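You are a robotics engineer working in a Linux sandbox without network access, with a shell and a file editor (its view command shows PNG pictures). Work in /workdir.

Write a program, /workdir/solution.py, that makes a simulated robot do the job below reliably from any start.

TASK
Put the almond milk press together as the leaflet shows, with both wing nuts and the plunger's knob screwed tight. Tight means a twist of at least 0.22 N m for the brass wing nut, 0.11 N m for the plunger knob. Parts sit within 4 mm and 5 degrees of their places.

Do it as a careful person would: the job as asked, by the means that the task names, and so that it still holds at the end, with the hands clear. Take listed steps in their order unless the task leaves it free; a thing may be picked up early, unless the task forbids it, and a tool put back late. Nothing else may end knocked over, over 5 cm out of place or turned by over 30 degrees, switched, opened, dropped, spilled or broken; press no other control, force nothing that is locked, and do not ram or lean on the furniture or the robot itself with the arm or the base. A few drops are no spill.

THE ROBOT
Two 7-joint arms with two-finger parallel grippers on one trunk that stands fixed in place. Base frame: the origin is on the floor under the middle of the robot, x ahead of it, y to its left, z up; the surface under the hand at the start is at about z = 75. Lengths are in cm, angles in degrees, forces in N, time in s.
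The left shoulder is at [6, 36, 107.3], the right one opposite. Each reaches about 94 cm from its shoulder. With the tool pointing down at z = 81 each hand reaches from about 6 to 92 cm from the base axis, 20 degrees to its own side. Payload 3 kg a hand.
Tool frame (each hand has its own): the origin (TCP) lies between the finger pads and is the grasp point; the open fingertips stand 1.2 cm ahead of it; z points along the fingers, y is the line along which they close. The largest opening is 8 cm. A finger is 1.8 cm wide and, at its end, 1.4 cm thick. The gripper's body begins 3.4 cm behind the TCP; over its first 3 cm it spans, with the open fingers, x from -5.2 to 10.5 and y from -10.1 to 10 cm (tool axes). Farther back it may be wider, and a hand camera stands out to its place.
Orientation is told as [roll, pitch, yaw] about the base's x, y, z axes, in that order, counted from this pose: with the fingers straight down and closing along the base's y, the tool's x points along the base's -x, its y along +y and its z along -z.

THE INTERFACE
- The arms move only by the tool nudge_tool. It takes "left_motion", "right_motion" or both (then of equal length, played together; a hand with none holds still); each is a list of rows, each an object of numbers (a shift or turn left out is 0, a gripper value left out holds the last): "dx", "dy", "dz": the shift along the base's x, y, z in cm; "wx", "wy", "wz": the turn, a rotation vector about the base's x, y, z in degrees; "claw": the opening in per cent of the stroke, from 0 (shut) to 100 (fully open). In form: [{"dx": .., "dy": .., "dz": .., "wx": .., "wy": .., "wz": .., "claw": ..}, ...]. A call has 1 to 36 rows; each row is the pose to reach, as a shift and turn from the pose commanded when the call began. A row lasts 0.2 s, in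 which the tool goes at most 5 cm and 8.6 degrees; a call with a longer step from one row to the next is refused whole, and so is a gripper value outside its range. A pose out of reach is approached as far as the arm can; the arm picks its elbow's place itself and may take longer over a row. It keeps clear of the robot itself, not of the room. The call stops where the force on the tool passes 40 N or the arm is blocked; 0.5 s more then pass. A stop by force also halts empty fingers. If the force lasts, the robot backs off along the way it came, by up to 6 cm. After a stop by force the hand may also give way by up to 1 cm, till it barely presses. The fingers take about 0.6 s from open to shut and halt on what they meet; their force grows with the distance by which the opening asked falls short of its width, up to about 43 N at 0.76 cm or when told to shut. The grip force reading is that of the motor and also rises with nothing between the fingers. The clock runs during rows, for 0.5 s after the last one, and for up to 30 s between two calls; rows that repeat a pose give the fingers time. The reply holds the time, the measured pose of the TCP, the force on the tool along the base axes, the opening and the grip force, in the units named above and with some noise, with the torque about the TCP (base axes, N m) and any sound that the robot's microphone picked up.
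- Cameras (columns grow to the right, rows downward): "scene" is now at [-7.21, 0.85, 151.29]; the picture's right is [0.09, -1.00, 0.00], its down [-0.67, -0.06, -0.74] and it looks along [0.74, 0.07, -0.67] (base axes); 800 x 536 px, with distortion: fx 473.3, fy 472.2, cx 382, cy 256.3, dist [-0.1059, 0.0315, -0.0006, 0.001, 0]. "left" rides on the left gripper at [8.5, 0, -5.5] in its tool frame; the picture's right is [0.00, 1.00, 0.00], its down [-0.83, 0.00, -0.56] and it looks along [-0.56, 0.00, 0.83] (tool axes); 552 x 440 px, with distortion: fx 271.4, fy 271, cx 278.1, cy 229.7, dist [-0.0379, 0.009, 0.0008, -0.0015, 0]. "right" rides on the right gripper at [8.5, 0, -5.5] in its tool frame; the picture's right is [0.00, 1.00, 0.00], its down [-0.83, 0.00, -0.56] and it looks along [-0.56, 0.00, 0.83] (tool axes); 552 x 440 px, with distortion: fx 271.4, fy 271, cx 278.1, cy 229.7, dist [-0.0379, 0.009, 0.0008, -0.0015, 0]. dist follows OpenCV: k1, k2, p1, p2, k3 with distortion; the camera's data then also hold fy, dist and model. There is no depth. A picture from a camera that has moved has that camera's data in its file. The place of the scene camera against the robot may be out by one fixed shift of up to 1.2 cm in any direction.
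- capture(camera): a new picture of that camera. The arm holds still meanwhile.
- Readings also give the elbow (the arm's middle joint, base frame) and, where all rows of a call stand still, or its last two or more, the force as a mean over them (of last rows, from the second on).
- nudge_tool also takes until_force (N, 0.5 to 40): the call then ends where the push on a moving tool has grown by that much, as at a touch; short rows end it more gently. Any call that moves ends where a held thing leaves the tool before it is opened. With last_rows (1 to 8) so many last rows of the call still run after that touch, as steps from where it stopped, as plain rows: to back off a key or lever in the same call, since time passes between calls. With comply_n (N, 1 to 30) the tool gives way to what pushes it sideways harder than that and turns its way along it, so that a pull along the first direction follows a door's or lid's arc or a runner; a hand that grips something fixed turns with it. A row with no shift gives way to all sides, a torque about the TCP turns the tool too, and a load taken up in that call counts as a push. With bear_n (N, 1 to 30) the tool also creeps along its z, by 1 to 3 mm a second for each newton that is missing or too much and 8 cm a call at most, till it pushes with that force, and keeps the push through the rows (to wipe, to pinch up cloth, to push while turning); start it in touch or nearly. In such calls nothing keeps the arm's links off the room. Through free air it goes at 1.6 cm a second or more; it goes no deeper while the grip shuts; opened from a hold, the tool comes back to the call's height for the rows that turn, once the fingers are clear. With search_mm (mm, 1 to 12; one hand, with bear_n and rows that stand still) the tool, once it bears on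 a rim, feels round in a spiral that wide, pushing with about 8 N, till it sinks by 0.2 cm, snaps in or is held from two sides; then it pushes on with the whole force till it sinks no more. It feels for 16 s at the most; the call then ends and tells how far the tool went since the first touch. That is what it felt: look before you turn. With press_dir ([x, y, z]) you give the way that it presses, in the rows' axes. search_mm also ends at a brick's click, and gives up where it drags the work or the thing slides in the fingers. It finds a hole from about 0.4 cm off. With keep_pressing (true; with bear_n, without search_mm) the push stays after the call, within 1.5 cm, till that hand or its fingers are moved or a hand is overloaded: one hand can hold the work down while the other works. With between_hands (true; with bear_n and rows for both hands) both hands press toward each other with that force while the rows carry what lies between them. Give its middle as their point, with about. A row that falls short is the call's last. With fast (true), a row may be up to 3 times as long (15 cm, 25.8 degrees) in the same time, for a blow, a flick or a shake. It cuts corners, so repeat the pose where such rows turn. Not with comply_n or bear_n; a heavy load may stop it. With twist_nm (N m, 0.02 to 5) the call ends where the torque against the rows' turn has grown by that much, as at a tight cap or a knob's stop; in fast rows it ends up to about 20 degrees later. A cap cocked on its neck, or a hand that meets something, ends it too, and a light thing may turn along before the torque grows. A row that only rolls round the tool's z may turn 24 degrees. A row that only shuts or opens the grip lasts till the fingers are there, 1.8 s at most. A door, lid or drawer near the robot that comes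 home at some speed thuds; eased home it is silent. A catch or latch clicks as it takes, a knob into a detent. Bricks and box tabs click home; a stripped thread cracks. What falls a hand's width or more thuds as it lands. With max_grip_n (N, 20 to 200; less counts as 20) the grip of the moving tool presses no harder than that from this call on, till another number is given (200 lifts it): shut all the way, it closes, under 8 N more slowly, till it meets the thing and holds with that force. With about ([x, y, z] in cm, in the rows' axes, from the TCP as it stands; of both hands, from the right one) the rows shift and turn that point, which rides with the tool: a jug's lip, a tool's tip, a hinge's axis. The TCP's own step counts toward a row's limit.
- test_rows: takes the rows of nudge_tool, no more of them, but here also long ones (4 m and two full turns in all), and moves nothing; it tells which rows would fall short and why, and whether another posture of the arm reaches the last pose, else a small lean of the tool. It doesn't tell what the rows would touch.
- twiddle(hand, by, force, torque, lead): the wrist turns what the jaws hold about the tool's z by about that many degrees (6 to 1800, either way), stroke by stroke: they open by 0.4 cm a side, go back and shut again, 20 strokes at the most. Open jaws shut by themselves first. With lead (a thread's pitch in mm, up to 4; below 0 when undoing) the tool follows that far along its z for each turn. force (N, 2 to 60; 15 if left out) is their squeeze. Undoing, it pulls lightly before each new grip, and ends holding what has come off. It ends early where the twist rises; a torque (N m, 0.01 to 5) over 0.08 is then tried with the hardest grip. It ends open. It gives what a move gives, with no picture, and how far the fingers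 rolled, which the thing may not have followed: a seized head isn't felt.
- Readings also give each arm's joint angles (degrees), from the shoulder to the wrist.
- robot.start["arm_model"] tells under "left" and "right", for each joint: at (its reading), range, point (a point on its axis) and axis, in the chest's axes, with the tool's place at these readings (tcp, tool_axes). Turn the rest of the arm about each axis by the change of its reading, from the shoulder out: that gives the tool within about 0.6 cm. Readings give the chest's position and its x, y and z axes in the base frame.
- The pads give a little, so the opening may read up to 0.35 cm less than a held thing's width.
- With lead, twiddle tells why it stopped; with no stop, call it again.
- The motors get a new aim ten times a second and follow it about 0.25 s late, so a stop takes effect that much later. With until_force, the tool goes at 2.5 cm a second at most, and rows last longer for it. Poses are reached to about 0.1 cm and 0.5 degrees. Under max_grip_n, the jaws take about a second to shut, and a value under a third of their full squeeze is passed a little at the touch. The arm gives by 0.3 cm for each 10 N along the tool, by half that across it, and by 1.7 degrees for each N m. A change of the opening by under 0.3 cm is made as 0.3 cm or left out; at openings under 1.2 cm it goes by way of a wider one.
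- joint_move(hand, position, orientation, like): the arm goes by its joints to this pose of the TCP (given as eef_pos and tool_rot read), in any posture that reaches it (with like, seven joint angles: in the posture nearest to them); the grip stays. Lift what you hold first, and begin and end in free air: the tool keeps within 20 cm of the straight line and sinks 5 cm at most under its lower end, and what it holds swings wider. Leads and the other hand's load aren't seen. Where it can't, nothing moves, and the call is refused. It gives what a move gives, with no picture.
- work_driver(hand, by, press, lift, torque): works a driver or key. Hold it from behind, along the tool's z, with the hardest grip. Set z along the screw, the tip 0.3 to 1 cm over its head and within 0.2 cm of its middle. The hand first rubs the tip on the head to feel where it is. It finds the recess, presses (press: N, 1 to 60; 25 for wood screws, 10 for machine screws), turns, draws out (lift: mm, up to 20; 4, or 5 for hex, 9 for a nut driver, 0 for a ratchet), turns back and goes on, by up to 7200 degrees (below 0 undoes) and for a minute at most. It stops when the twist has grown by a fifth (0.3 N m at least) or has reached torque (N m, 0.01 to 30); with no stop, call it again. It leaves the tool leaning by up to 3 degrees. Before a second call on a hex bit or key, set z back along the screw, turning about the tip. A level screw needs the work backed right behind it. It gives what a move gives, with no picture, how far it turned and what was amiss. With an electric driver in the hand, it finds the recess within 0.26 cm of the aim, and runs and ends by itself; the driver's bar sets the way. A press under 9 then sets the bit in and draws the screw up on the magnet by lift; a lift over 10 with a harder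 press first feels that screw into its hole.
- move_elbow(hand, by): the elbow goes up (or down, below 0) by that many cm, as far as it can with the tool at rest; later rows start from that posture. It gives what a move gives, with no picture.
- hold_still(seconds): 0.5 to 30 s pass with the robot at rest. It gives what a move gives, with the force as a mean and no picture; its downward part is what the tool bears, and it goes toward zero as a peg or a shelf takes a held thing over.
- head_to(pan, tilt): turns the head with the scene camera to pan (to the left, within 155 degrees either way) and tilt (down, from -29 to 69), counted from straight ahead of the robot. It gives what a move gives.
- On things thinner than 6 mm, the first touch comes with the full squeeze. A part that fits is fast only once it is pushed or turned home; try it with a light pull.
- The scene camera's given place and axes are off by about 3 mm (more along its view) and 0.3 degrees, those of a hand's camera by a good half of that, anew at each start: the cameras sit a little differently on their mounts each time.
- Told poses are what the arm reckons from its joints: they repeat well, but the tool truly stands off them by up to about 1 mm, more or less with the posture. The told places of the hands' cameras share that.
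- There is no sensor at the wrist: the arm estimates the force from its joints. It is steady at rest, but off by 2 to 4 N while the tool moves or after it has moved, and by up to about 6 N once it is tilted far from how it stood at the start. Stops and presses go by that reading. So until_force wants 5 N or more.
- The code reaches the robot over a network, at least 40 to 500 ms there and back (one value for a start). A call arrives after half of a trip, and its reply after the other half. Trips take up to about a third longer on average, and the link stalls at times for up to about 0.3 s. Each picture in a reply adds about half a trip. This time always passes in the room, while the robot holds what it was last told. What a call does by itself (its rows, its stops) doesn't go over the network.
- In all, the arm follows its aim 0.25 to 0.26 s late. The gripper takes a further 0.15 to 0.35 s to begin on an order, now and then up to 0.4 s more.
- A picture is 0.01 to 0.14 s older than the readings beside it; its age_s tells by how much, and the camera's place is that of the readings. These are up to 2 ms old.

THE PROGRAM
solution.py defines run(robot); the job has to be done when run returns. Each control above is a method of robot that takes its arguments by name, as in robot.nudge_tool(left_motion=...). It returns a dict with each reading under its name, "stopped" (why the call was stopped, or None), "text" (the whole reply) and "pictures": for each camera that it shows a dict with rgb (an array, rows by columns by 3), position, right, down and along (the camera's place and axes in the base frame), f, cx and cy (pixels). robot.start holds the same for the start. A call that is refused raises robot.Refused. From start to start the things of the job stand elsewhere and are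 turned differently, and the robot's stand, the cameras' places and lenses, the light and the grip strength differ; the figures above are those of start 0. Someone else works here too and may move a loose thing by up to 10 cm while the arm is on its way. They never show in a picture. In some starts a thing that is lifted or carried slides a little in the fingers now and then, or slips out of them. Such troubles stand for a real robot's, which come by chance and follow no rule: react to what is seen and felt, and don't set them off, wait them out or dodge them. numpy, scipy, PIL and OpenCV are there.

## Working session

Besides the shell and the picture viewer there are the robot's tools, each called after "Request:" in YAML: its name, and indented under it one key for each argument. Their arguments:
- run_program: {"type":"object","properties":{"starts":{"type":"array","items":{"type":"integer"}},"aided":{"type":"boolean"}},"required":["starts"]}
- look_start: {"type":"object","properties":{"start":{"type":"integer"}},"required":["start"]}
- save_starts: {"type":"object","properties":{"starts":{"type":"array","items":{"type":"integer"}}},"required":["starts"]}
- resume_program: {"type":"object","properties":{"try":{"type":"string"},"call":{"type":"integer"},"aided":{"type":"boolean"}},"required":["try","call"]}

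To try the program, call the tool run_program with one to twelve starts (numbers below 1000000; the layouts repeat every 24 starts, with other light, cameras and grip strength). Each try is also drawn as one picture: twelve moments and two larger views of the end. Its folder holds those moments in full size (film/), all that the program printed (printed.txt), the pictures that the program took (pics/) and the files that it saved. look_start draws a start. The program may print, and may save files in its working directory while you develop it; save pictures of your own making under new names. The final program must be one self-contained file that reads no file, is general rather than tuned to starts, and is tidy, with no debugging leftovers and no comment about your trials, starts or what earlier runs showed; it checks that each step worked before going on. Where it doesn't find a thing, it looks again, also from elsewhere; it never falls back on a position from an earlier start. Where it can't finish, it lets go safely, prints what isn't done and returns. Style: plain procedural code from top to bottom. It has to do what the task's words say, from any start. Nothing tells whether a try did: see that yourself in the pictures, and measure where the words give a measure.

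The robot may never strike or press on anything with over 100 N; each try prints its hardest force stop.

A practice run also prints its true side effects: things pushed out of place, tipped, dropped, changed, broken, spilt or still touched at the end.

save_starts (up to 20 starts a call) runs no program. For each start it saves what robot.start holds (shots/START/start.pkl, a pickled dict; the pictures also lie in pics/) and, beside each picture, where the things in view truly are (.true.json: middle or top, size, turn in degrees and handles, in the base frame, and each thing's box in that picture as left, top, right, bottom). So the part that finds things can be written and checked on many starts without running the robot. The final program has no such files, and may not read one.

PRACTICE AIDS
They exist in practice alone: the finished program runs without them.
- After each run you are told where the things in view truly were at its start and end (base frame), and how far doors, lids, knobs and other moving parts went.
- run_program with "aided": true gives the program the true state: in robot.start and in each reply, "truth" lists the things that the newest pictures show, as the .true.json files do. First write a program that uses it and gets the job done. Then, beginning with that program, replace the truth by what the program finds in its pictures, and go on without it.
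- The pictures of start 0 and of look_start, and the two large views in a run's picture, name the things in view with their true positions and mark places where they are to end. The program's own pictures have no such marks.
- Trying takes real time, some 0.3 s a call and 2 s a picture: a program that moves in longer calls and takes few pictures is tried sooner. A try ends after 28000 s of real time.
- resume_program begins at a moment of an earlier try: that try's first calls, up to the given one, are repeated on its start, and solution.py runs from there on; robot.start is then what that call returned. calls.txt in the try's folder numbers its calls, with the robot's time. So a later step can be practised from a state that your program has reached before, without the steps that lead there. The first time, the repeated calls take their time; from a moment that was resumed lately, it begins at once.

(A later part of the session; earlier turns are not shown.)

```bash
cd /workdir && cat src/50_plan.py src/60_track.py
```

```text
# ---------------------------------------------------------------- planning grasps and routes

SWEEP = (0, 1.2, 3, 5.5, 9, 13, 17)
PEEK = 4.0
DETOUR = 5.0


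def gaps_to_world(centres, radii, skip=()):
    """How far each ball is from the table, its ends, the row of things beside the leaflet and all known things."""
    radii = np.broadcast_to(radii, centres.shape[:-1])
    back, side, up = np.moveaxis(apply(inverse(WORLD["leaflet"]), centres), -1, 0)
    gaps = np.min([up, 70 - np.abs(side), np.maximum(3.5 - back, up - 13), 13 - back], 0) - radii
    for name, pose in WORLD.items():
        form = SHAPES[kind_of(name)]
        local = np.abs(apply(inverse(pose), centres) - form["middle"])
        near = (local - form["reach"]).max(-1) - radii < np.minimum(gaps, 3)
        if name not in skip and near.any():
            gaps[near] = np.minimum(gaps[near], distance_to(kind_of(name), pose, centres[near]) - radii[near])
    return gaps


def pose_costs(hand, poses, opening, rise, skip=()):
    """The cost of coming down to each tool pose from rise above it; infinite where it can't be done."""
    local = hand_balls(opening)
    costs, room = np.full(len(poses), np.inf), np.full(len(poses), 3.0)
    able = np.flatnonzero((poses[:, 2, :3] @ local[:, :3].T + poses[:, 2, 3:] - local[:, 3]).min(1) > TABLE + 0.05)
    effort = np.maximum(strain(hand, poses[able]), strain(hand, shift(z=rise) @ poses[able]))
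    slant = np.degrees(np.arccos(np.clip(-poses[able, 2, 2], -1, 1)))
    able, ease = able[effort < 1], (2 * effort ** 2 + (np.minimum(slant, 45) / 35) ** 2)[effort < 1]
    for height in SWEEP:
        gaps = gaps_to_world(*arm_balls(hand, shift(z=height) @ poses[able], opening), skip)
        room[able] = np.minimum(room[able], gaps[:, 2 * len(FINGER):].min(1))
        clear = (gaps[:, :2 * len(FINGER)].min(1) > 0.05) & (room[able] > 0.3)
        able, ease = able[clear], ease[clear]
    costs[able] = ease + 0.25 * (3 - room[able]) ** 2
    return costs


def grasps(point, closing, pointing, leans, cost=0.0, on_pad=(0, 0.35)):
    """Tool poses in a part's frame, leaning about the closing line, that have point at on_pad (x, z of the tool)."""
    found = []
    for side, lean in itertools.product((1, -1), leans):
        across, ahead = side * unit(np.array(closing, float)), unit(np.array(pointing, float))
        pose = pose_at(point, np.array([np.cross(across, ahead), across, ahead]).T) @ turn(Y, lean)
        found.append((pose @ shift(-on_pad[0], 0, -on_pad[1]), cost))
    return found


LEANS = (0, -12, 12, -24, 24, -36, 36)
WIDE_LEANS = LEANS + (-48, 48, -60, 60, -75, 75, -90, 90)
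ANY_LEAN = range(-180, 180, 6)
GRASPS = dict(
    bowl=grasps((5.41, 0, 3.8), (1, 0, -0.144), (-0.144, 0, -1), LEANS),
    stand=grasps((0, 0, 1.15), Y, -Z, LEANS[:3]) + grasps((0, 0, 1.55), Y, -Z, LEANS[:5], 1),
    disc=grasps((0, 0, 1.3), Y, -Z, LEANS[:1]) + grasps((0, 0, 1.5), Y, -Z, LEANS[1:]),
    cylinder=grasps((3.76, 0, 6.65), X, -Z, LEANS),
    plunger=grasps((0, 0, 14.3), Y, -Z, WIDE_LEANS) + grasps((0, 0, 9), Y, -Z, WIDE_LEANS[7:], 1, (0, 0.7)),
    sleeve=grasps((0, 0, 11.95), Y, -Z, WIDE_LEANS) + grasps((0, 0, 11.5), Y, -Z, WIDE_LEANS[7:], 1, (0, 0.75)),
    crossbar=grasps((3.7, 0, 1.1), Y, -Z, LEANS[:1]) + grasps((3.7, 0, 1.3), Y, -Z, LEANS[1:])
    + grasps((5.8, 0, 1.3), Y, -Z, LEANS, 1) + grasps((8, 0, 1.3), Y, -Z, LEANS, 3)
    + grasps((3.7, 0, 1.97), Y, -Z, LEANS[:1], 4),
    nut=[grasp for cost, on_pad in ((0, (0, 0.6)), (0.8, (0, 0.88)), (1.2, (0.4, 0.8)), (1.2, (-0.4, 0.8)))
         for grasp in grasps((0, 0, 1.6), X, -Z, ANY_LEAN, cost, on_pad)],
    knob=grasps((0, 0, 2.55), X, -Z, ANY_LEAN) + grasps((0, 0, 2.35), X, -Z, ANY_LEAN, 1, (0, 0.75)),
)

# Pinches about the middle of a lying nut, in level axes. They only serve to move it to a better place.
PINCHES = [grasp for closing in circle(1, 0, 12)[1:6]
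           for cost, on_pad in ((2, (0, 0.6)), (2.5, (0.45, 0.8)), (2.5, (-0.45, 0.8)), (3.5, (0, 1.0)), (4.5, (0, 1.35)))
           for grasp in grasps((0, 0, 0), closing, -Z, (0, -14, 14, -28, 28, -42, 42), cost, on_pad)]
OPENING = dict(bowl=2.4, stand=2.0, disc=3.0, cylinder=2.4, plunger=3.0, sleeve=3.6, crossbar=5.4, nut=5.0, knob=5.8)

# How far above its seat each part is held to line it up, and how far above it it is let go.
RISE = dict(bowl=1.0, stand=4.6, disc=1.6, cylinder=1.4, plunger=8.0, sleeve=16.3, crossbar=6.4, nut=1.2, knob=1.0)
EARLY = dict(sleeve=0.8)
ANY_TURN = np.array([turn(Z, angle) for angle in range(0, 360, 15)])
HALF_TURN = ANY_TURN[::12]


def look_alikes(kind):
    """The turns that leave a part looking the same."""
    if kind == "sleeve":
        return np.r_[ANY_TURN, shift(z=12.8) @ turn(X, 180) @ ANY_TURN]
    return HALF_TURN if kind in ("stand", "crossbar", "nut") else ANY_TURN


def levelled(kind, pose):
    """For a part on its side, the pose turned about its axis so that its x lies level."""
    if not 40 < tilt_of(pose) < 160 or kind in ("stand", "crossbar"):
        return pose
    across = unit(np.cross(Z, pose[:3, 2]))
    return pose_at(pose[:3, 3], np.array([across, np.cross(pose[:3, 2], across), pose[:3, 2]]).T)


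def best_tool_poses(hand, name, pose, turns, grips, rise, near=None):
    """For each grip (a tool pose in the part's frame), its best place on the part at pose, and the cost.

    Any of the turns may be given to the part; with near, poses far from that tool pose cost more.
    """
    before, WORLD[name] = WORLD[name], pose
    tools = pose @ turns @ grips[:, None]
    costs = pose_costs(hand, tools.reshape(-1, 4, 4), OPENING[kind_of(name)], rise).reshape(tools.shape[:2])
    WORLD[name] = before
    if near is not None:
        costs += 0.35 * np.linalg.norm(tools[..., :3, :3] - near[:3, :3], axis=(-2, -1))
    best = np.arange(len(grips)), costs.argmin(1)
    return tools[best], costs[best]


def seat_goal(name, seat):
    """The part's place on the press as a goal: its pose, the turns it may have, and what is left to do from there."""
    kind = kind_of(name)
    return dict(pose=WORLD["press"] @ seat @ shift(z=EARLY.get(kind, 0)), rise=RISE[kind], onward=0.0, final=True,
                turns=HALF_TURN if kind == "crossbar" else ANY_TURN)


def goal_costs(hand, name, goal, grips):
    return best_tool_poses(hand, name, goal["pose"], goal["turns"], grips, goal["rise"])[1] + goal["onward"]


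def grasp_table(options):
    return (np.array(column) for column in zip(*options))


def free_spots(name):
    """A few clear places on each board, those nearest to the robot first."""
    spots, radius = [], min(SHAPES[kind_of(name)]["reach"][:2].max(), 6)
    for board in [other for other in WORLD if kind_of(other) == "board"]:
        places = apply(WORLD[board], lattice((-8, 0, 8), (-8, 0, 8), (BOARD_TOP,)))
        places = places[gaps_to_world(places + 3.5 * Z, 0.0, [name]) > 2.4]
        clear = [place for place in places if all(np.min(distance_to(kind, pose, place + np.outer((0.5, 2), Z))) > radius + 2
                                                  for kind, pose in things_near(place, 12, [name]))]
        spots += sorted(clear, key=lambda place: np.hypot(place[0] - 50, place[1]))[:2]
    return spots


def stopovers(name, seat):
    """Goals on the boards where a part can be set down, to be taken again by a grip that suits its seat."""
    kind, goals = kind_of(name), []
    grips, extra = grasp_table(GRASPS[kind])
    ways = dict(nut=[(90, 360)], knob=[(0, 0), (99, 360)], crossbar=[(0, 180)]).get(kind, [(0, 0)])
    seated = {hand: goal_costs(hand, name, seat_goal(name, seat), grips) + extra for hand in HANDS}
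    for spot, (tilt, period) in itertools.product(free_spots(name), ways):
        for heading in range(0, max(period, 1), 30):
            pose = pose_at(spot) @ lying(kind, turn(Z, heading) @ turn(X, tilt))
            goal = dict(pose=pose, turns=look_alikes(kind), rise=PEEK, onward=DETOUR, final=False)
            if stands_free(name, pose):
                useful = {hand: np.isfinite(seated[hand]) for hand in HANDS}
                onward = np.concatenate([goal_costs(hand, name, goal, grips[useful[hand]]) + seated[hand][useful[hand]]
                                         for hand in HANDS])
                goals.append(dict(goal, pose=shift(z=0.25) @ pose, onward=onward.min(initial=np.inf)))
    return [goal for goal in goals if np.isfinite(goal["onward"])]


def ways_to_take(name, hand, pinch=False, near=None):
    """The best grips (in the part's frame) on a part as it lies, their tool poses and their costs."""
    kind = kind_of(name)
    pose = levelled(kind, WORLD[name])
    grips, extra = grasp_table(PINCHES if pinch else GRASPS[kind])
    if pinch:
        grips = inverse(pose) @ pose_at(middle_of(name, pose)) @ turn(Z, heading_of(pose[:3, 0])) @ grips
    tools, costs = best_tool_poses(hand, name, pose, ANY_TURN[:1] if pinch else look_alikes(kind), grips, PEEK, near)
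    able = np.argsort(costs + extra)[:min(60, np.isfinite(costs).sum())]
    return grips[able], tools[able], (costs + extra)[able]


def best_pick(name, goals, near):
    """The cost, hand and tool pose of the best way to take a part to one of some goals, and the goals it serves."""
    choices, aside = [(np.inf, None, None, goals)], [goal for goal in goals if not goal["final"]]
    for hand, pinch in itertools.product(HANDS, (False, True) if aside and kind_of(name) == "nut" else (False,)):
        grips, tools, costs = ways_to_take(name, hand, pinch, near.get(hand))
        served = aside if pinch else goals
        if len(grips) and served:
            costs = costs + np.min([goal_costs(hand, name, goal, grips) for goal in served], 0)
            choices.append((costs.min() + 0.6 * (hand not in near), hand, tools[costs.argmin()], served))
    return min(choices, key=lambda choice: choice[0])


def taking_cost(name):
    return min(ways_to_take(name, hand, pinch)[2].min(initial=np.inf)
               for hand in HANDS for pinch in {False, kind_of(name) == "nut"})


def stroke_middle(hand, place):
    """The tool pose, pointing down at a place, that leaves the wrist the most room to turn both ways."""
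    poses = pose_at(place) @ np.array([turn(Z, heading) for heading in range(0, 360, 5)]) @ DOWN
    return poses[np.abs(posture(hand, poses)["roll"] + 45).argmin()]


def turning_hand(place):
    """The hand that reaches a place from above more easily, and its strain there."""
    arms = {hand: stroke_middle(hand, place)[None] for hand in HANDS}
    hand = min(HANDS, key=lambda hand: posture(hand, arms[hand])["span"][0])
    return hand, strain(hand, arms[hand])[0]


def within_reach(hand, poses):
    """The poses, drawn toward the shoulder as far as the arm needs."""
    poses = np.array(poses)
    for _ in range(3):
        arm = posture(hand, poses)
        back = unit(((6, 36 * SIDE[hand], 0) - arm["wrist"]) * (1, 1, 0))
        poses[:, :3, 3] += back * np.maximum(arm["span"] - 71.3, 0)[:, None]
    return poses


def outline_points(kind):
    edges = SHAPES[kind]["edges"]
    return edges[np.linspace(0, len(edges) - 1, 120).astype(int), :3]


def at_height(pose, height):
    return shift(z=height - pose[2, 3]) @ pose


def route(hand, start, goal, opening, load=None):
    """A path up from start and across to above goal, and one down to it, with as much room as can be had.

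    load is the name of a held part and its pose in the tool's frame.
    """
    cargo = apply(load[1], outline_points(kind_of(load[0]))) if load else np.zeros((0, 3))
    skip = [load[0]] if load else []
    points = np.vstack([hand_balls(opening)[:, :3], cargo])
    hang = max(pose[2, 3] - apply(pose, points)[:, 2].min() for pose in (start, goal))
    floor = max(start[2, 3], goal[2, 3])
    heights = sorted({max(floor, TABLE + height + hang) for height in (0, 10, 16, 22, 26, 31)})
    if np.linalg.norm(goal[:2, 3] - start[:2, 3]) > 12:
        heights = [height for height in heights if height - hang > TABLE + 20] + heights[::-1]
    best = (-np.inf, None, None)
    for back, height, wind in itertools.product((0, 12, 24), heights, (0, 1, -1)):
        corners = [start, at_height(start, height), at_height(goal, height), goal]
        if back:
            corners[2:2] = [shift(-back) @ corners[1], shift(-back) @ corners[2]]
        legs = [line_between(a, b, 3.8, 7.5, wind * (index == len(corners) // 2 - 1)) + [b]
                for index, (a, b) in enumerate(zip(corners, corners[1:]))]
        path = within_reach(hand, [start] + sum(legs, []))
        if np.abs(np.diff(posture(hand, path)["roll"])).max() > 90:
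            continue
        room = gaps_to_world(*arm_balls(hand, path, opening), skip).min(1)
        if load:
            room = np.minimum(room, gaps_to_world(carried(path, cargo), 0.0, skip).min(1))
        # Straight above its ends the path needs no more room than was asked of the ends themselves.
        aside = np.min([np.linalg.norm(path[:, :2, 3] - end[:2, 3], axis=1)
                        + [np.linalg.norm(turn_between(end, pose)) / 8 for pose in path] for end in (start, goal)], 0)
        spare = np.min(room - np.minimum(aside - 0.5, 2.5)) - 3 * max(0, strain(hand, path).max() - 1.1)
        if spare > best[0]:
            best = (spare, list(path[1:-len(legs[-1])]), list(path[-len(legs[-1]):]))
        if spare >= 0:
            break
    return best


# ---------------------------------------------------------------- keeping track of things

PARTS = ("bowl", "stand", "disc", "cylinder", "plunger", "sleeve 1", "sleeve 2", "crossbar", "nut 1", "nut 2", "knob")
SEARCH_ORDER = ("press", "leaflet", "board 1", "board 2", "sleeve 1", "sleeve 2", "crossbar", "bowl", "cylinder",
                "plunger", "stand", "disc", "knob", "nut 1", "nut 2")
SURVEY_HEIGHT = 108.0
SURVEY_STOPS = ((52, 42, -14), (72, 42, -14), (72, 14, -42), (52, 14, -42))
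PARKED = {hand: shift(40, 46 * SIDE[hand], 110) @ DOWN for hand in HANDS}

# A fit counts from the score SEEN on, and is beyond doubt from SURE on.
SEEN, SURE = 0.25, 0.42

# The part in the hand: its name, the hand, and its pose in the tool's frame.
LOAD = {}


class Stuck(Exception):
    """The job can't go on."""


def holds_something(hand):
    return opening_of(hand) > 0.15


def cross_over(robot, hand, goal, opening=None):
    """Takes the hand to above a goal; gives the path down to it, or None if it didn't get there."""
    other = HANDS[hand == "left"]
    if goal is not PARKED[hand] and not is_near(tool_pose(other), PARKED[other], 5, 20):
        travel(robot, other, PARKED[other])
    load = (LOAD["name"], LOAD["grip"]) if LOAD.get("hand") == hand else None
    spare, across, down = route(hand, tool_pose(hand), goal, opening or opening_of(hand), load)
    if spare < -2 or follow(robot, hand, across, opening):
        return None
    return line_between(tool_pose(hand), down[-1]) if is_near(tool_pose(hand), across[-1], 4, 15) else None


def travel(robot, hand, goal, opening=None):
    down = cross_over(robot, hand, goal, opening)
    return down is not None and not follow(robot, hand, down)


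def survey(robot, offset=(0, 0)):
    """Pictures of the whole table, from both hands."""
    views = []
    for x, *sides in SURVEY_STOPS:
        targets = [shift(x + offset[0], y + offset[1], SURVEY_HEIGHT) @ DOWN for y in sides]
        offsets = [offset_between(tool_pose(hand), target) for hand, target in zip(HANDS, targets)]
        count = int(np.max(np.linalg.norm(np.reshape(offsets, (2, 2, 3)), axis=2) / (4.5, 8))) + 1
        command(robot, "nudge_tool", **{hand + "_motion": [row_of(offset * (row + 1) / count) for row in range(count)]
                                        for hand, offset in zip(HANDS, offsets)})
        views += [look(robot, hand) for hand in HANDS]
    return views


def search_area(name):
    if name == "press":
        return (45, -32), (92, 32)
    press = WORLD["press"][:3, 3]
    if kind_of(name) == "board":
        return around(press + (0, 30 if name == "board 1" else -30, 0), 12)
    return around(press + (20, 0, 0), 12) if name == "leaflet" else around(press - (2, 0, 0), (24, 68))


def find_everything(robot, views):
    for offset in ((0, 0), (6, 5), (-6, -5)):
        views = views + survey(robot, offset)
        for name in SEARCH_ORDER:
            if name not in WORLD and (name == "press" or "press" in WORLD):
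                pose, score = find(name, views, search_area(name), fallen=any(offset))
                if score > SEEN:
                    WORLD[name] = pose
        if len(WORLD) == len(SEARCH_ORDER):
            return
    raise Stuck("could not find: " + ", ".join(name for name in SEARCH_ORDER if name not in WORLD))


def note(name, pose):
    """Notes where a thing is. The press is kept the way round that it was."""
    if name == "press" and pose[:3, 0] @ WORLD[name][:3, 0] < 0:
        pose = pose @ turn(Z, 180)
    WORLD[name] = pose


def look_from_above(robot, hand, place, height):
    """A view of a place from a height, or None if the hand can't get there."""
    target = within_reach(hand, [shift(place[0] - 6, place[1], height) @ DOWN])[0]
    return look(robot, hand) if travel(robot, hand, target) else None


def search(robot, name):
    """Finds a thing that isn't where it was: first nearby, then on the whole table."""
    last = middle_of(name)
    hand = LOAD.get("hand", HANDS[int(last[1] < 0)])
    WORLD[name] = shift(z=0 if name == "press" else -50) @ WORLD[name]
    height = SURVEY_HEIGHT + 8 * bool(LOAD)
    views = [view for side in (-9, 9) if (view := look_from_above(robot, hand, last + side * Y, height))]
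    best = find(name, views, around(last, 17), fallen=True) if views else (None, 0.0)
    if best[1] < SURE and not LOAD:
        for hand in HANDS:
            travel(robot, hand, PARKED[hand])
        best = best_of([best, find(name, survey(robot), search_area(name), fallen=True)])
    if best[1] < SEEN:
        raise Stuck(f"the {name} is lost")
    note(name, best[0])


def is_shown(name, view):
    """Whether a view shows enough of a thing to judge it by."""
    kind, eye = kind_of(name), view["pose"][:3, 3]
    if np.linalg.norm(middle_of(name) - eye) > (36 if kind == "nut" else 48):
        return False
    shown = seen_edges(kind, WORLD[name], view, things_near(middle_of(name), 25, [name]))
    return len(shown) > (0.2 if name == "press" else 0.6) * len(seen_edges(kind, WORLD[name], view, masked=False))


def notice_changes(view, skip=()):
    """Follows the things that a view shows to have been moved; gives their names."""
    moved = []
    for name in ("press", *PARTS):
        if name in WORLD and name not in skip and is_shown(name, view):
            if fit_at_rest(name, WORLD[name], [view])[1] < SEEN:
                pose, score = find(name, [view], around(middle_of(name), 12))
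                if score > SURE:
                    note(name, pose)
                    moved.append(name)
    return moved


def locate(name, views):
    """Measures a loose part in near views; tells whether they show it."""
    results = [fit_at_rest(name, WORLD[name], views)]
    if kind_of(name) == "nut" or results[0][1] < SURE:
        results.append(find(name, views, around(middle_of(name), 2.5), fallen=True))
    if best_of(results)[1] < SEEN + 0.05:
        results.append(find(name, views[-1:], around(middle_of(name), 12), fallen=True))
        if results[-1][1] < SURE:
            return False
    note(name, best_of(results)[0])
    return True


def locate_press(view):
    """Measures the press in a view; tells whether the view shows it."""
    pose, score = fit_at_rest("press", WORLD["press"], [view])
    if score > SEEN:
        note("press", pose)
    return score > SEEN


def measure_load(view):
    """Measures how the part sits in the fingers; tells whether the view shows it."""
    name, tool = LOAD["name"], view["tool"]
    expected, loose = tool @ LOAD["grip"], (0.5, 0.5, 0.5, 6, 6, 6)
    pose, score = judged_fit(name, expected, [view], loose, (8, 5, 3, 2, 1.5))
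    if score < SURE + 0.08:
        slips = [shift(x, 0, z) @ turn(Y, angle) for x, z in ((0, 0), (0, 0.7), (0.5, 0), (-0.5, 0))
                 for angle in (0, 6, -6, 15, -15, 28, -28)]
        pose, score = best_of([(pose, score)] + [judged_fit(name, tool @ slip @ LOAD["grip"], [view], loose, (8, 5, 3, 1.5))
                                                 for slip in slips[1:]])
    # One view tells distance poorly, so a part that hasn't clearly slid keeps the height that it should have.
    sunk = (middle_of(name, expected) - middle_of(name, pose))[2]
    if abs(sunk) < 0.15:
        ray = middle_of(name, pose) - view["pose"][:3, 3]
        pose = judged_fit(name, shift(*ray * sunk / ray[2]) @ pose, [view], (0.5, 0.5, 0.003, 6, 6, 6), (2, 1.5))[0]
    if score > SEEN:
        LOAD["grip"] = inverse(tool) @ pose
    WORLD[name] = tool @ LOAD["grip"]
    return score > SEEN
```

```bash
cd /workdir && cat src/70_job.py src/80_screw.py src/90_run.py
```

```text
# ---------------------------------------------------------------- taking parts and putting them in

# The height over the table at which each part comes to rest; for nuts and knob, before they are screwed on.
SEAT_HEIGHT = dict(bowl=2.2, stand=2.6, disc=3.8, cylinder=4.0, plunger=4.0, sleeve=2.2, crossbar=15.0, nut=17.35, knob=20.4)
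SITS_IN = dict(disc="stand", cylinder="stand", plunger="cylinder", knob="crossbar")

# The parts that are built in, with their poses in the frame of the press.
BUILT = {}


def seat_of(name):
    """A part's place in the frame of the press. Of two alike, the one further left takes the left post."""
    kind = kind_of(name)
    if kind not in ("sleeve", "nut"):
        return shift(*BUILT.get(SITS_IN.get(kind), np.eye(4))[:2, 3], SEAT_HEIGHT[kind])
    twin = kind + (" 2" if name.endswith("1") else " 1")
    side = -BUILT[twin][0, 3] if twin in BUILT else (WORLD[name][1, 3] - WORLD[twin][1, 3]) * WORLD["press"][1, 0]
    return shift(np.copysign(POST_X, side), 0, SEAT_HEIGHT[kind])


def look_closely(robot, name):
    """Measures a part from above, from two sides."""
    place, hand = middle_of(name), HANDS[int(middle_of(name)[1] < 0)]
    views = [view for side in (-6, 6) if (view := look_from_above(robot, hand, place + side * Y, TABLE + 24))]
    if not views or not locate(name, views):
        search(robot, name)


def get_ready(robot, name, seat, aside):
    """Brings an open hand over a part and measures the part; gives the hand, its grasp and the goals that this serves."""
    near, spare_goals, measured = {}, None, False
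    for _ in range(8):
        goals = [] if aside else [seat_goal(name, seat)]
        cost, hand, tool, served = best_pick(name, goals, near)
        if cost > DETOUR + 4:
            spare_goals = stopovers(name, seat) if spare_goals is None else spare_goals
            cost, hand, tool, served = best_pick(name, goals + spare_goals, near)
        if hand is None:
            look_closely(robot, name)
            measured = False
            continue
        above = shift(z=PEEK) @ tool
        if measured and hand in near and is_near(tool_pose(hand), above, 2, 15):
            return hand, tool, served
        near, measured = {hand: above}, False
        down = cross_over(robot, hand, above, OPENING[kind_of(name)])
        if down is None:
            continue
        views = [look(robot, hand)]
        if notice_changes(views[0]):
            spare_goals = None
            continue
        if len(down) > 1:
            if follow(robot, hand, down):
                continue
            views.append(look(robot, hand))
        measured = locate(name, views if kind_of(name) in ("nut", "knob") else views[-1:])
        if not measured:
            search(robot, name)
    raise Stuck(f"found no way to take the {name}")


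def take(robot, name, seat, aside):
    """Picks a part up; gives the goals that its grip serves, or None if the grasp failed."""
    hand, tool, goals = get_ready(robot, name, seat, aside)
    if not move_exactly(robot, hand, shift(z=1.0 + 0.6 * PEEK) @ tool):
        return None
    if feel_down(robot, hand, 1.0 + 0.6 * PEEK, 0.4) > 0.4:
        rise(robot, hand, PEEK)
        return None
    set_jaws(robot, hand, 0)
    if not holds_something(hand):
        set_jaws(robot, hand, OPENING[kind_of(name)])
        rise(robot, hand, PEEK)
        return None
    if kind_of(name) == "sleeve" and tilt_of(WORLD[name]) < 10:
        WORLD["peg " + name] = WORLD[name]
    LOAD.update(name=name, hand=hand, grip=inverse(tool_pose(hand)) @ WORLD[name])
    rise(robot, hand, PEEK, 0.8)
    if holds_something(hand):
        measure_load(look(robot, hand))
    return goals


def still_held():
    """Whether the part is still in the fingers; if not, it is taken to be under where it was last."""
    if LOAD and not holds_something(LOAD["hand"]):
        WORLD[LOAD["name"]] = tool_pose(LOAD["hand"]) @ LOAD["grip"]
        LOAD.clear()
    return bool(LOAD)


def let_go(robot):
    name, hand = LOAD["name"], LOAD["hand"]
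    WORLD[name] = tool_pose(hand) @ LOAD["grip"]
    LOAD.clear()
    set_jaws(robot, hand, OPENING[kind_of(name)])
    rise(robot, hand, PEEK)


def best_goal(goals):
    """Of some goals, the one that suits the grip best, and the tool pose there; or None."""
    name, hand, choices = LOAD["name"], LOAD["hand"], [(np.inf, None, None)]
    for goal in goals:
        turns = goal["turns"]
        if tilt_of(goal["pose"]) > 40:
            turns = [inverse(goal["pose"]) @ turned_about(goal["pose"], turn(goal["pose"][:3, 2], angle), goal["pose"][:3, 3])
                     for angle in range(0, 360, 15 if kind_of(name) == "knob" else 180)]
        tools, costs = best_tool_poses(hand, name, goal["pose"], np.array(turns), inverse(LOAD["grip"])[None], goal["rise"])
        choices.append((costs[0] + goal["onward"], goal, tools[0]))
    return min(choices, key=lambda choice: choice[0])[1:]


def set_aside(robot, tool):
    """Sets the held part down on a board."""
    hand = LOAD["hand"]
    if travel(robot, hand, shift(z=2.5) @ tool) and still_held():
        feel_down(robot, hand, 3.2, 0.2)
        let_go(robot)


def tool_for(seat):
    """The tool pose, nearest to the present one, that has the held part in its seat."""
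    part, place = tool_pose(LOAD["hand"]) @ LOAD["grip"], WORLD["press"] @ seat
    if LOAD["name"] == "crossbar":
        axes = place @ turn(Z, 180 * (part[:3, 0] @ place[:3, 0] < 0))
    else:
        axes = aligning(part[:3, 2], Z) @ part
    return pose_at(place[:3, 3], axes[:3, :3]) @ inverse(LOAD["grip"])


def hover(robot, seat, tool):
    """Brings the held part over its seat, looking at both from high up first; tells whether it got there."""
    name, hand = LOAD["name"], LOAD["hand"]
    above = shift(z=RISE[kind_of(name)]) @ tool
    # The crossbar would hide the press from the camera, so it stops beside it.
    beside = 6 * np.copysign(1, -tool[0, 1]) * tool[:3, 1] * (name == "crossbar")
    down = cross_over(robot, hand, shift(*beside) @ above)
    if down is None or not still_held():
        return False
    view = look(robot, hand)
    measure_load(view)
    if notice_changes(view, [name]):
        return False
    if not locate_press(view):
        search(robot, "press")
        return False
    target = shift(z=RISE[kind_of(name)] + EARLY.get(kind_of(name), 0)) @ tool_for(seat)
    if not is_near(target, above, 1.5, 8):
        return False
    stopped = follow(robot, hand, line_between(tool_pose(hand), shift(z=0.8) @ target, 2.0))
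    return not stopped and feel_down(robot, hand, 0.8) < 0.3 and still_held()


def insert(robot, seat):
    """Lines the hovering part up by sight and lowers it; tells whether it went all the way down."""
    name, hand = LOAD["name"], LOAD["hand"]
    height, early = RISE[kind_of(name)], EARLY.get(kind_of(name), 0)
    for _ in range(3):
        view = look(robot, hand)
        if not measure_load(view):
            return False
        if name != "crossbar":
            locate_press(view)
        target = shift(z=height + early) @ tool_for(seat)
        lined_up = is_near(view["tool"], target, 0.5, 3)
        if not move_exactly(robot, hand, target) or lined_up:
            break
    floor = target[2, 3] - height
    for attempt in range(4):
        feel_down(robot, hand, tool_pose(hand)[2, 3] - floor + 0.3, 0.3 if height < 5 else 0.45)
        if tool_pose(hand)[2, 3] - floor < 0.2 or not holds_something(hand):
            return True
        if attempt < 3:
            command(robot, "nudge_tool", **{hand + "_motion": [{"dx": 0}] * 3}, bear_n=10, search_mm=2, press_dir=[0, 0, -1])
    rise(robot, hand, target[2, 3] - tool_pose(hand)[2, 3])
    return False


def check_seated(robot, hand, name, seat):
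    """Looks at a part that was just let go; tells whether it sits in its place."""
    view = look(robot, hand)
    locate_press(view)
    place = WORLD["press"] @ seat
    upright = pose_at(place[:3, 3], (aligning(WORLD[name][:3, 2], Z) @ WORLD[name])[:3, :3])
    pose, score = judged_fit(name, upright, [view], (0.5, 0.5, 0.02, 3, 3, 10), (6, 4, 2.5, 1.5))
    WORLD[name] = pose
    return score > SEEN and tilt_of(pose) < (8 if kind_of(name) in ("nut", "knob") else 3.5) and \
        np.linalg.norm(pose[:3, 3] - place[:3, 3]) < 0.4


def carry(robot, name, seat, aside=False):
    """Takes a part once, to its seat or else to a board; tells whether it is seated."""
    goals = take(robot, name, seat, aside)
    hand = LOAD.get("hand")
    for attempt in range(7):
        if not still_held():
            break
        goal, tool = best_goal([seat_goal(name, seat) if goal["final"] else goal for goal in goals])
        if goal is None or attempt == 4:
            goals = stopovers(name, seat)
        elif not goal["final"]:
            set_aside(robot, tool)
            if not LOAD:
                return False
        elif hover(robot, seat, tool) and insert(robot, seat):
            let_go(robot)
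            return check_seated(robot, hand, name, seat)
    if LOAD:
        raise Stuck(f"the {name} could not be put down")
    if goals is not None:
        search(robot, name)
    return False


def join_to_press(name, seat):
    """From now on the part is looked for, and steered round, as a piece of the press."""
    local = inverse(WORLD["press"]) @ WORLD.pop(name)
    offset = np.clip(local[:2, 3] - seat[:2, 3], -0.3, 0.3) * (kind_of(name) not in ("sleeve", "crossbar", "nut", "knob"))
    BUILT[name] = shift(*offset) @ seat @ turn(Z, heading_of(local[:3, 0]) * (name != "crossbar"))
    SHAPES["press"] = joined(SHAPES["press"], SHAPES[kind_of(name)], BUILT[name])


def build_in(robot, name):
    kind, seat = kind_of(name), seat_of(name)
    for _ in range(7):
        if carry(robot, name, seat) and (kind not in SCREWED or screw_on(robot, name, seat)):
            join_to_press(name, shift(z=-SCREWED.get(kind, 0)) @ seat)
            return
    raise Stuck(f"the {name} would not go into its place")


def clear_ahead(robot):
    """Moves small parts away that would be hard to reach beside the finished press."""
    for name in [name for name in ("nut 1", "nut 2", "knob") if name in WORLD]:
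        if np.linalg.norm(middle_of(name)[:2] - WORLD["press"][:2, 3]) > 22:
            continue
        cost_now, world, press = taking_cost(name), dict(WORLD), SHAPES["press"]
        for other in PARTS[:PARTS.index("crossbar") + 1]:
            if other in world:
                sides = (-POST_X, POST_X) if kind_of(other) == "sleeve" else (0,)
                for x in sides:
                    SHAPES["press"] = joined(SHAPES["press"], SHAPES[kind_of(other)], shift(x, 0, SEAT_HEIGHT[kind_of(other)]))
                del WORLD[other]
        cost_then = taking_cost(name)
        WORLD.update(world)
        SHAPES["press"] = press
        if cost_then > max(cost_now + 1.5, 5):
            carry(robot, name, seat_of(name), aside=True)


def draw_nearer(robot):
    """Draws the base toward the robot by its posts, if the hands could not turn the nuts and the knob where it stands."""
    def strain_at(press):
        return max(turning_hand(place)[1] for place in apply(press, [(POST_X, 0, 23), (-POST_X, 0, 23), (0, 0, 27)]))

    pull = next((pull for pull in (0, 2, 3) if strain_at(shift(-pull) @ WORLD["press"]) < 0.8), 4)
    wanted = shift(-pull) @ WORLD["press"]
    for x in (POST_X, -POST_X) if pull else ():
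        top = (x, 0, POST_TOP - 1.8)
        hand = turning_hand(apply(WORLD["press"], top))[0]
        tools = pose_at(apply(WORLD["press"], top)) @ np.array([grip for grip, _ in grasps((0, 0, 0), X, -Z, LEANS)])
        costs = pose_costs(hand, tools, 3.0, PEEK)
        tool = tools[costs.argmin()]
        if np.isinf(costs.min()) or not travel(robot, hand, shift(z=PEEK) @ tool, 3.0) or not locate_press(look(robot, hand)):
            continue
        if move_exactly(robot, hand, shift(*(apply(WORLD["press"], top) - apply(tool, 0.35 * Z))) @ shift(z=PEEK) @ tool):
            if feel_down(robot, hand, PEEK, 0.5) < 0.4:
                set_jaws(robot, hand, 0)
                drawn = apply(wanted, top) - apply(WORLD["press"], top)
                move(robot, hand, shift(*drawn) @ tool_pose(hand), 0.3, until_force=25)
                WORLD["press"] = shift(*drawn / 2) @ WORLD["press"]
            set_jaws(robot, hand, 3.0)
            rise(robot, hand, 2 * PEEK)
            pose, score = find("press", [look(robot, hand)], around(middle_of("press"), 5))
            note("press", pose) if score > SURE else search(robot, "press")


# ---------------------------------------------------------------- screwing

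PITCH = 0.125

# How far nuts and knob go down as they are screwed on.
SCREWED = dict(nut=0.75, knob=1.05)

FORK, FORK_HEIGHT, NUT_STROKE = 2.1, 1.6, 205
NUT_TORQUE = 0.42


def roll_rows(angle, row_angle, sink=0.0):
    count = int(np.ceil(abs(angle) / row_angle))
    return [{"wz": angle * part, "dz": -sink * part} for part in map(float, np.arange(1, count + 1) / count)]


def roll(robot, hand, angle, row_angle, sink=0.0, **options):
    """Turns the downward tool, clockwise if angle is below 0; tells whether it was stopped."""
    return bool(command(robot, "nudge_tool", **{hand + "_motion": roll_rows(angle, row_angle, sink)}, **options)["stopped"])


def twist_of(hand):
    return READING[hand + "_moment"][2]


def turn_left(hand, end):
    """How far the tool has yet to turn clockwise to the heading of a pose."""
    return (heading_of(tool_pose(hand)[:3, 0]) - heading_of(end[:3, 0]) + 60) % 360 - 60


def measure_on_press(robot, hand, name, seat):
    """Measures a nut or the knob on its thread; tells whether it is there."""
    view = look(robot, hand)
    notice_changes(view, [name])
    locate_press(view)
    place = WORLD["press"] @ seat
    pose, score = best_of([judged_fit(name, place @ turn(Z, heading), [view], (0.03, 0.03, 0.3, 3, 3, 20), (6, 4, 2.5, 1.5))
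                           for heading in range(0, 180 if kind_of(name) == "nut" else 1, 20)])
    if score > SEEN:
        WORLD[name] = pose
    return score > SEEN


def pull_nut_tight(robot, hand, idle):
    """Turns on in small steps, as single torque readings are rough; tells whether the nut holds against it."""
    twists = []
    while len(twists) < 13 and (len(twists) < 3 or np.mean(twists[-4:]) < NUT_TORQUE):
        roll(robot, hand, -2, 1)
        twists.append(twist_of(hand) - idle)
    return np.mean(twists[-6:]) > 0.7 * NUT_TORQUE


def turn_nut(robot, hand, name, middle):
    """Turns a nut with the nearly shut fingers as a fork round its wings, till it is tight; tells whether it is."""
    end = turned_about(middle, turn(Z, -NUT_STROKE / 2), middle[:3, 3])
    wings = (heading_of(WORLD[name][:3, 0]) - heading_of(middle[:3, 0]) + 90) % 180 - 90
    roll(robot, hand, wings, 22)
    above = turned_about(middle, turn(Z, wings), middle[:3, 3])
    if not move_exactly(robot, hand, above) or feel_down(robot, hand, PEEK, 0.5) > 0.3:
        return False
    set_jaws(robot, hand, FORK)
    idle, tight = [], False
    for stroke in range(20):
        angle, fast = turn_left(hand, end), stroke < 8
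        if angle > 5 and roll(robot, hand, -angle, 23 if fast else 6, PITCH * angle / 360 * 0.88, twist_nm=0.45 if fast else 0.3):
            tight = pull_nut_tight(robot, hand, np.sum(idle) / (len(idle) + 2))
            if tight:
                break
            continue
        idle.append(twist_of(hand))
        rows = roll_rows(NUT_STROKE - turn_left(hand, end), 23)
        command(robot, "nudge_tool", **{hand + "_motion": [{"claw": 62}, *rows, dict(rows[-1], claw=100 * FORK / FULL_OPENING)]})
    roll(robot, hand, 25, 8)
    return tight


KNOB_HEIGHT, KNOB_STROKE = 2.9, 250


def turn_knob(robot, hand, name, middle):
    """Turns the knob while pressing on it, so that the plunger doesn't turn along; tells whether it is tight."""
    roll(robot, hand, KNOB_STROKE / 2, 22)
    start = turned_about(middle, turn(Z, KNOB_STROKE / 2), middle[:3, 3])
    if not move_exactly(robot, hand, start) or feel_down(robot, hand, PEEK, 0.5) > 0.3:
        return False
    height = tool_pose(hand)[2, 3]
    for stroke in range(16):
        set_jaws(robot, hand, 0)
        roll(robot, hand, -KNOB_STROKE, 12, bear_n=15 if stroke < 9 else 25)
        set_jaws(robot, hand, 5.4)
        height -= PITCH * KNOB_STROKE / 360 * (stroke < 11)
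        roll(robot, hand, KNOB_STROKE, 23, tool_pose(hand)[2, 3] - height)
    return True


def screw_on(robot, name, seat):
    """Screws a nut or the knob down from where it was put on; tells whether it is down and tight."""
    kind = kind_of(name)
    over = seat[:3, 3] + (PEEK + (FORK_HEIGHT if kind == "nut" else KNOB_HEIGHT)) * Z
    for _ in range(3):
        hand = turning_hand(apply(WORLD["press"], over))[0]
        if not travel(robot, hand, stroke_middle(hand, apply(WORLD["press"], over)), OPENING[kind]):
            continue
        if not measure_on_press(robot, hand, name, seat):
            return False
        middle = stroke_middle(hand, apply(WORLD["press"], over))
        if not is_near(tool_pose(hand), middle, 1, 20) or not move_exactly(robot, hand, middle):
            continue
        tight = (turn_nut if kind == "nut" else turn_knob)(robot, hand, name, middle)
        set_jaws(robot, hand, OPENING[kind])
        rise(robot, hand, middle[2, 3] - tool_pose(hand)[2, 3])
        if not measure_on_press(robot, hand, name, shift(z=-SCREWED[kind]) @ seat):
            return False
        if tight and WORLD[name][2, 3] < TABLE + SEAT_HEIGHT[kind] - SCREWED[kind] + 0.3:
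            return True
    raise Stuck(f"the {name} could not be screwed tight")


# ---------------------------------------------------------------- the job

def wake_up(robot):
    """Measures the hands' cameras; gives the views of the start."""
    for table in (WORLD, BUILT, LOAD):
        table.clear()
    SHAPES["press"] = SHAPES["base"]
    READING.update(robot.start)
    views = []
    for hand in HANDS:
        picture = robot.start["pictures"][hand]
        calibrate_hand_camera(hand, picture)
        views.append(hand_view(hand, picture, opening_of(hand)))
        READING_BIAS[hand] = [offset_between(read_pose(hand), views[-1]["tool"])]
    return views


def clear_hands(robot):
    """Sets down what is still held, and takes both hands away from the table."""
    if still_held():
        hand = LOAD["hand"]
        for spot in free_spots(LOAD["name"])[:1]:
            travel(robot, hand, shift(*(spot - middle_of(LOAD["name"], tool_pose(hand) @ LOAD["grip"])) * (1, 1, 0))
                   @ tool_pose(hand))
        feel_down(robot, hand, tool_pose(hand)[2, 3] - TABLE, 0.5)
        let_go(robot)
    for hand in HANDS if "leaflet" in WORLD else ():
        if not is_near(tool_pose(hand), PARKED[hand], 5, 20):
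            travel(robot, hand, PARKED[hand])


def run(robot):
    try:
        find_everything(robot, wake_up(robot))
        draw_nearer(robot)
        for name in PARTS:
            if name in PARTS[:PARTS.index("crossbar") + 1]:
                clear_ahead(robot)
            build_in(robot, name)
        print("The press is put together.")
    except (Stuck, robot.Refused) as reason:
        print(f"Stopped: {reason}. Not done: {', '.join(name for name in PARTS if name not in BUILT)}.")
    clear_hands(robot)
```

```bash
cd /workdir && cat dev/trace.py dev/tr.sh dev/build.sh dev/mk.sh dev/lib.py; ls runs runs/017_start14
```

```text
# ================================================================ practice tracing (not part of the final program)
import pickle, time, traceback
np.set_printoptions(suppress=True, precision=2, linewidth=200)
TR = dict(calls=0, truth=[], looks=[], states=[], depth=0, out=[])
TRUE = {'press base':'press','milk bowl':'bowl','white sieve stand':'stand','sieve disc':'disc','perforated cylinder':'cylinder','plunger':'plunger','walnut crossbar':'crossbar','black spacer sleeve':'sleeve','plunger knob':'knob','brass wing nut':'nut'}
def say(*a):
    line='%4d %6.1f %s'%(TR['calls'], READING.get('time_s',0), ' '*TR['depth'])+' '.join(str(x) for x in a)
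    with open('trace.txt','a') as f: f.write(line+'\n')
def err(name):
    if name not in WORLD: return ''
    k=kind_of(name); c=apply(WORLD[name],SHAPES['base' if k=='press' else k]['middle'])
    ts=[t for t in TR['truth'] if TRUE.get(t['name'])==k]
    s='%s@%s t%.0f'%(name,c.round(1),tilt_of(WORLD[name]))
    if ts:
        t=min(ts,key=lambda t:np.linalg.norm(c-t['centre'])); s+=' e%s T%d'%((c-t['centre']).round(2),t['tilt'])
    return s
_command=command
def command(robot,name,**a):
    r=_command(robot,name,**a); TR['calls']+=1
    h='left' if 'left_motion' in a else 'right'
    sounds=[l for l in r['text'].split('\n') if any(w in l for w in ('sound','heard','thud','crack','click'))]
    if (r['stopped'] and ('until_force' not in a or 'grown' not in r['stopped'])) or sounds or 'search_mm' in a:
        say('  !',h,{k:v for k,v in a.items() if 'motion' not in k},(r['stopped'] or '')[:150],sounds,'F',r[h+'_ft_force'],'z',r[h+'_eef_pos'][2])
    return r
def look(robot,hand):
    r=robot.capture(camera=hand); TR['calls']+=1; picture=r['pictures'][hand]
    view=hand_view(hand,picture,opening_of(hand)); READING_BIAS[hand].append(offset_between(read_pose(hand),view['tool']))
    TR['truth']=r.get('truth') or []
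    TR['looks'].append(dict(call=TR['calls'],hand=hand,pic={k:v for k,v in picture.items() if k!='rgb'},opening=opening_of(hand),truth=TR['truth'],world=dict(WORLD),built=dict(BUILT),load=dict(LOAD),tag=traceback.extract_stack(limit=2)[0].name))
    return view
def traced(name,show):
    f=globals()[name]
    def g(*a,**k):
        TR['depth']+=1
        try: r=f(*a,**k)
        finally: TR['depth']-=1
        s=show(r,*a,**k)
        if s is not None: say(name,s)
        return r
    globals()[name]=g
def tool_text(h,T): 
    p=posture(h,T[None]); return '%s %s slant %.0f span %.0f swing %.0f bend %.0f roll %.0f'%(h,T[:3,3].round(1),180-tilt_of(T),p['span'][0],p['swing'][0],p['bend'][0],p['roll'][0])
def keep(r,*a,**k): TR['score']=r[1]
_best_of=best_of
def best_of(results):
    r=_best_of(results); TR['score']=r[1]; return r
traced('judged_fit',keep); traced('fit_at_rest',keep)
sc=lambda: 's%.2f'%TR.get('score',0)
traced('find',lambda r,n,v,area,fallen=False: '%s s%.2f %s t%s'%(n,r[1],middle_of(n,r[0]).round(1),round(tilt_of(r[0]))) if r[0] is not None else n+' none')
traced('locate',lambda r,n,v: '%s %s %s'%(r,sc(),err(n)))
traced('locate_press',lambda r,v: '%s %s %s yaw %.1f'%(r,sc(),err('press'),heading_of(WORLD['press'][:3,0])))
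traced('measure_load',lambda r,v: '%s %s w%.2f %s grip %s'%(r,sc(),opening_of(LOAD['hand']),err(LOAD['name']),np.r_[apply(LOAD['grip'],SHAPES[kind_of(LOAD['name'])]['middle']),LOAD['grip'][:3,2]].round(2)))
traced('notice_changes',lambda r,*a: r or None)
traced('best_pick',lambda r,n,g,near: '%s cost %.1f %s goals %d'%(n,r[0],tool_text(r[1],r[2]) if r[1] else '-',len(r[3])))
traced('best_goal',lambda r,g: 'final %s %s'%(r[0]['final'],tool_text(LOAD['hand'],r[1])) if r[0] else 'none')
traced('route',lambda r,h,*a: 'spare %.1f'%r[0] if r[0]<0 else None)
traced('cross_over',lambda r,robot,h,goal,*a: 'FAILED at %s for %s'%(tool_text(h,tool_pose(h)),tool_text(h,goal)) if r is None else None)
traced('move_exactly',lambda r,robot,h,T: None if r else 'FAILED %s'%offset_between(tool_pose(h),T))
traced('feel_down',lambda r,robot,h,d,*a: 'of %.2f short %.2f F%s %s'%(d,r,READING[h+'_ft_force'],'stop' if READING['stopped'] else '') if READING['stopped'] or d>5 else None)
traced('check_seated',lambda r,robot,h,n,seat: '%s %s %s off %s'%(r,sc(),err(n),(inverse(WORLD['press']@seat)@WORLD[n])[:3,3].round(2)))
traced('measure_on_press',lambda r,robot,h,n,seat: '%s %s %s z %.2f'%(r,sc(),err(n),WORLD[n][2,3]))
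traced('roll',lambda r,robot,h,angle,*a,**k: '%.0f %s Mz %.2f g %.1f w %.2f Fz %.1f z %.2f'%(angle,'STOP' if r else '',twist_of(h),READING[h+'_gripper_force'],opening_of(h),READING[h+'_ft_force'][2],tool_pose(h)[2,3]) if angle<0 else None)
for n in ('take','hover','insert','set_aside','search','pull_nut_tight','screw_on','draw_nearer'):
    traced(n,lambda r,*a,n=n: ('-> %s'%(r if n!='take' else r is not None)) if n not in('take','hover') or not r else None)
_build_in=build_in
def dump(): pickle.dump(dict(looks=TR['looks'],states=TR['states'],fix=CAMERA_FIX,cast=COLOUR_CAST),open('trace.pkl','wb'))
def checkpoint(tag): TR['states'].append(dict(tag=tag,call=TR['calls'],world=dict(WORLD),built=dict(BUILT),bias={h:list(READING_BIAS[h][-6:]) for h in HANDS})); dump()
def build_in(robot,name):
    say('=====',name); checkpoint(name); _build_in(robot,name)
_screw_on=screw_on
def screw_on(robot,name,seat):
    checkpoint('screw '+name); return _screw_on(robot,name,seat)
_run=run
def run(robot):
    try:
        if 'RESUME' not in globals(): return _run(robot)
        s,fix,cast=pickle.loads(RESUME); READING.update(robot.start); CAMERA_FIX.update(fix); COLOUR_CAST.update(cast); READING_BIAS.update(s['bias']); WORLD.update(s['world']); BUILT.update(s['built']); TR['calls']=s['call']
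        SHAPES['press']=SHAPES['base']
        for n,p in BUILT.items(): SHAPES['press']=joined(SHAPES['press'],SHAPES[kind_of(n)],p)
        if 'trial' in globals(): return trial(robot)
        for name in PARTS:
            if name not in BUILT: build_in(robot,name)
        clear_hands(robot)
    except Exception:
        say(traceback.format_exc()); raise
    finally: dump()
#!/bin/bash
# tr.sh run from-call to-call
awk -v a=${2:-0} -v b=${3:-99999} '$1>=a && $1<=b' /workdir/runs/$1/trace.txt | grep -v "changed by as much as was asked" | sed 's/; the commanded pose[^[]*//; s/  */ /g; s/\[ /[/g; s/ \]/]/g' | cut -c1-${4:-170}
#!/bin/bash
# build.sh [extra file]: concatenates the sources (and a trial script) into solution.py
cat /workdir/src/*.py "$@" > /workdir/solution.py
#!/bin/bash
# mk.sh RUN TAG [files]: builds a trial that resumes at RUN's checkpoint TAG; prints the call number
run=$1; tag=$2; shift; shift
/workdir/dev/build.sh /workdir/dev/trace.py "$@"
python3 - "$run" "$tag" <<'P'
import glob,pickle,sys
d=sorted(glob.glob('/workdir/runs/'+sys.argv[1]))[-1]; T=pickle.load(open(d+'/trace.pkl','rb'))
s=[s for s in T['states'] if s['tag']==sys.argv[2]][0]
open('/workdir/solution.py','a').write('RESUME='+repr(pickle.dumps((s,T['fix'],T['cast'])))+'\n'); print(d,'call',s['call'])
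P
import glob,pickle,json,sys,time
for f in sorted(glob.glob('/workdir/src/*.py')): exec(compile(open(f).read(),f,'exec'))
np.set_printoptions(suppress=True,precision=3,linewidth=160)
def told_pose(pic):
    A=np.array([pic['right'],pic['down'],pic['along']],float).T
    return pose_at(pic['position'],Rotation.from_matrix(A).as_matrix())
def sheet(ims,cols,path='/workdir/pics/a.png'):
    ims=list(ims)
    while len(ims)%cols: ims.append(np.zeros_like(ims[0]))
    cv2.imwrite(path,np.vstack([np.hstack(ims[i:i+cols]) for i in range(0,len(ims),cols)]))
def overlay(view,items,size=440,others=(),half=None,text='',flip=True,draw=True):
    pts=np.vstack([to_pixels(view,apply(p,SHAPES[k]['edges'][::3,:3])) for k,p in items[:1]])
    c=(pts.min(0)+pts.max(0))/2; half=half or max(12,(pts.max(0)-pts.min(0)).max()*0.6)
    s=size/(2*half)*(-1 if flip and view['rgb'].shape[1]<700 else 1)
    M=np.array([[s,0,size/2-s*c[0]],[0,s,size/2-s*c[1]]])
    im=cv2.warpAffine(np.ascontiguousarray(view['rgb'][...,::-1]),M,(size,size),flags=cv2.INTER_CUBIC)
    for k,p in items if draw else ():
        e=seen_edges(k,p,view,others)
        if not len(e): continue
        sup=edge_support(view,p,e)
        for u,q in zip((to_pixels(view,apply(p,e[:,:3]))-c)*s+size/2,sup):
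            cv2.circle(im,(int(u[0]*16),int(u[1]*16)),18,(0,255,0) if q>.5 else (0,0,255),-1,cv2.LINE_AA,4)
    cv2.putText(im,text,(3,14),0,0.5,(255,0,0),1,cv2.LINE_AA)
    return im
def true_pose(kind,c,yaw=0,lying=False):
    R=turn(Z,yaw)@(turn(X,90) if lying else np.eye(4))
    return pose_at(c)@R@pose_at(-SHAPES[kind]['middle'])
def load_log(run):
    d=sorted(glob.glob(f'/workdir/runs/{run}*'))[-1]
    L=pickle.load(open(d+'/log.pkl','rb')); a,b=pickle.load(open(d+'/fix.pkl','rb')); CAMERA_FIX.update(a)
    for e in L: e['view']=hand_view(e['hand'],e['pic'],e['opening']) if e['hand']!='scene' else make_view(e['pic'],e['pose'])
    return L
def raw(e,size=None):
    im=np.ascontiguousarray(e['pic']['rgb'][::-1,::-1,::-1] if e['hand']!='scene' else e['pic']['rgb'][...,::-1])
    im=cv2.resize(im,size or (552,440),interpolation=cv2.INTER_CUBIC); cv2.putText(im,e['tag'],(3,14),0,.5,(0,0,255),1); return im
def load_run(d):
    L=pickle.load(open(d+'/log.pkl','rb')); a,b=pickle.load(open(d+'/fix.pkl','rb'))[:2]; CAMERA_FIX.update(a)
    for e in L[::-1]:
        if e['hand']!='scene': COLOUR_CAST[e['hand']]=colour_cast(e['pic']['rgb'])
    for e in L: e['view']=hand_view(e['hand'],e['pic'],e['opening']) if e['hand']!='scene' else make_view(e['pic'],e['pose'])
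    return L
NAMES={'press base':'base','milk bowl':'bowl','white sieve stand':'stand','sieve disc':'disc','perforated cylinder':'cylinder','plunger':'plunger','walnut crossbar':'crossbar','black spacer sleeve':'sleeve','plunger knob':'knob','brass wing nut':'nut','drying board':'board','press leaflet':'leaflet'}
def truths(L):
    out=[]
    for e in L:
        for t in e['truth'] or []:
            if t['name'] in NAMES and not any(o['name']==t['name'] and np.linalg.norm(np.subtract(o['centre'],t['centre']))<1.5 for o in out): out.append(dict(t,kind=NAMES[t['name']]))
    return out
def flat_pose(t): return shift(t['centre'][0],t['centre'][1],t['foot_top_z'][0])@turn(Z,t['yaw'])
runs:
002_start1
004_start6
005_start6
006_start6
007_start6
008_start6
009_start6
010_start6
011_start6
012_start6
013_start6
014_start6
015_start6
016_start0
016_start11
016_start14
016_start16
016_start17
016_start18
016_start2
016_start21
016_start3
016_start4
016_start7
016_start8
017_start14
017_start17
017_start2
017_start6

runs/017_start14:
calls.txt
film
film.png
pics
printed.txt
solution.py
trace.pkl
trace.txt
```

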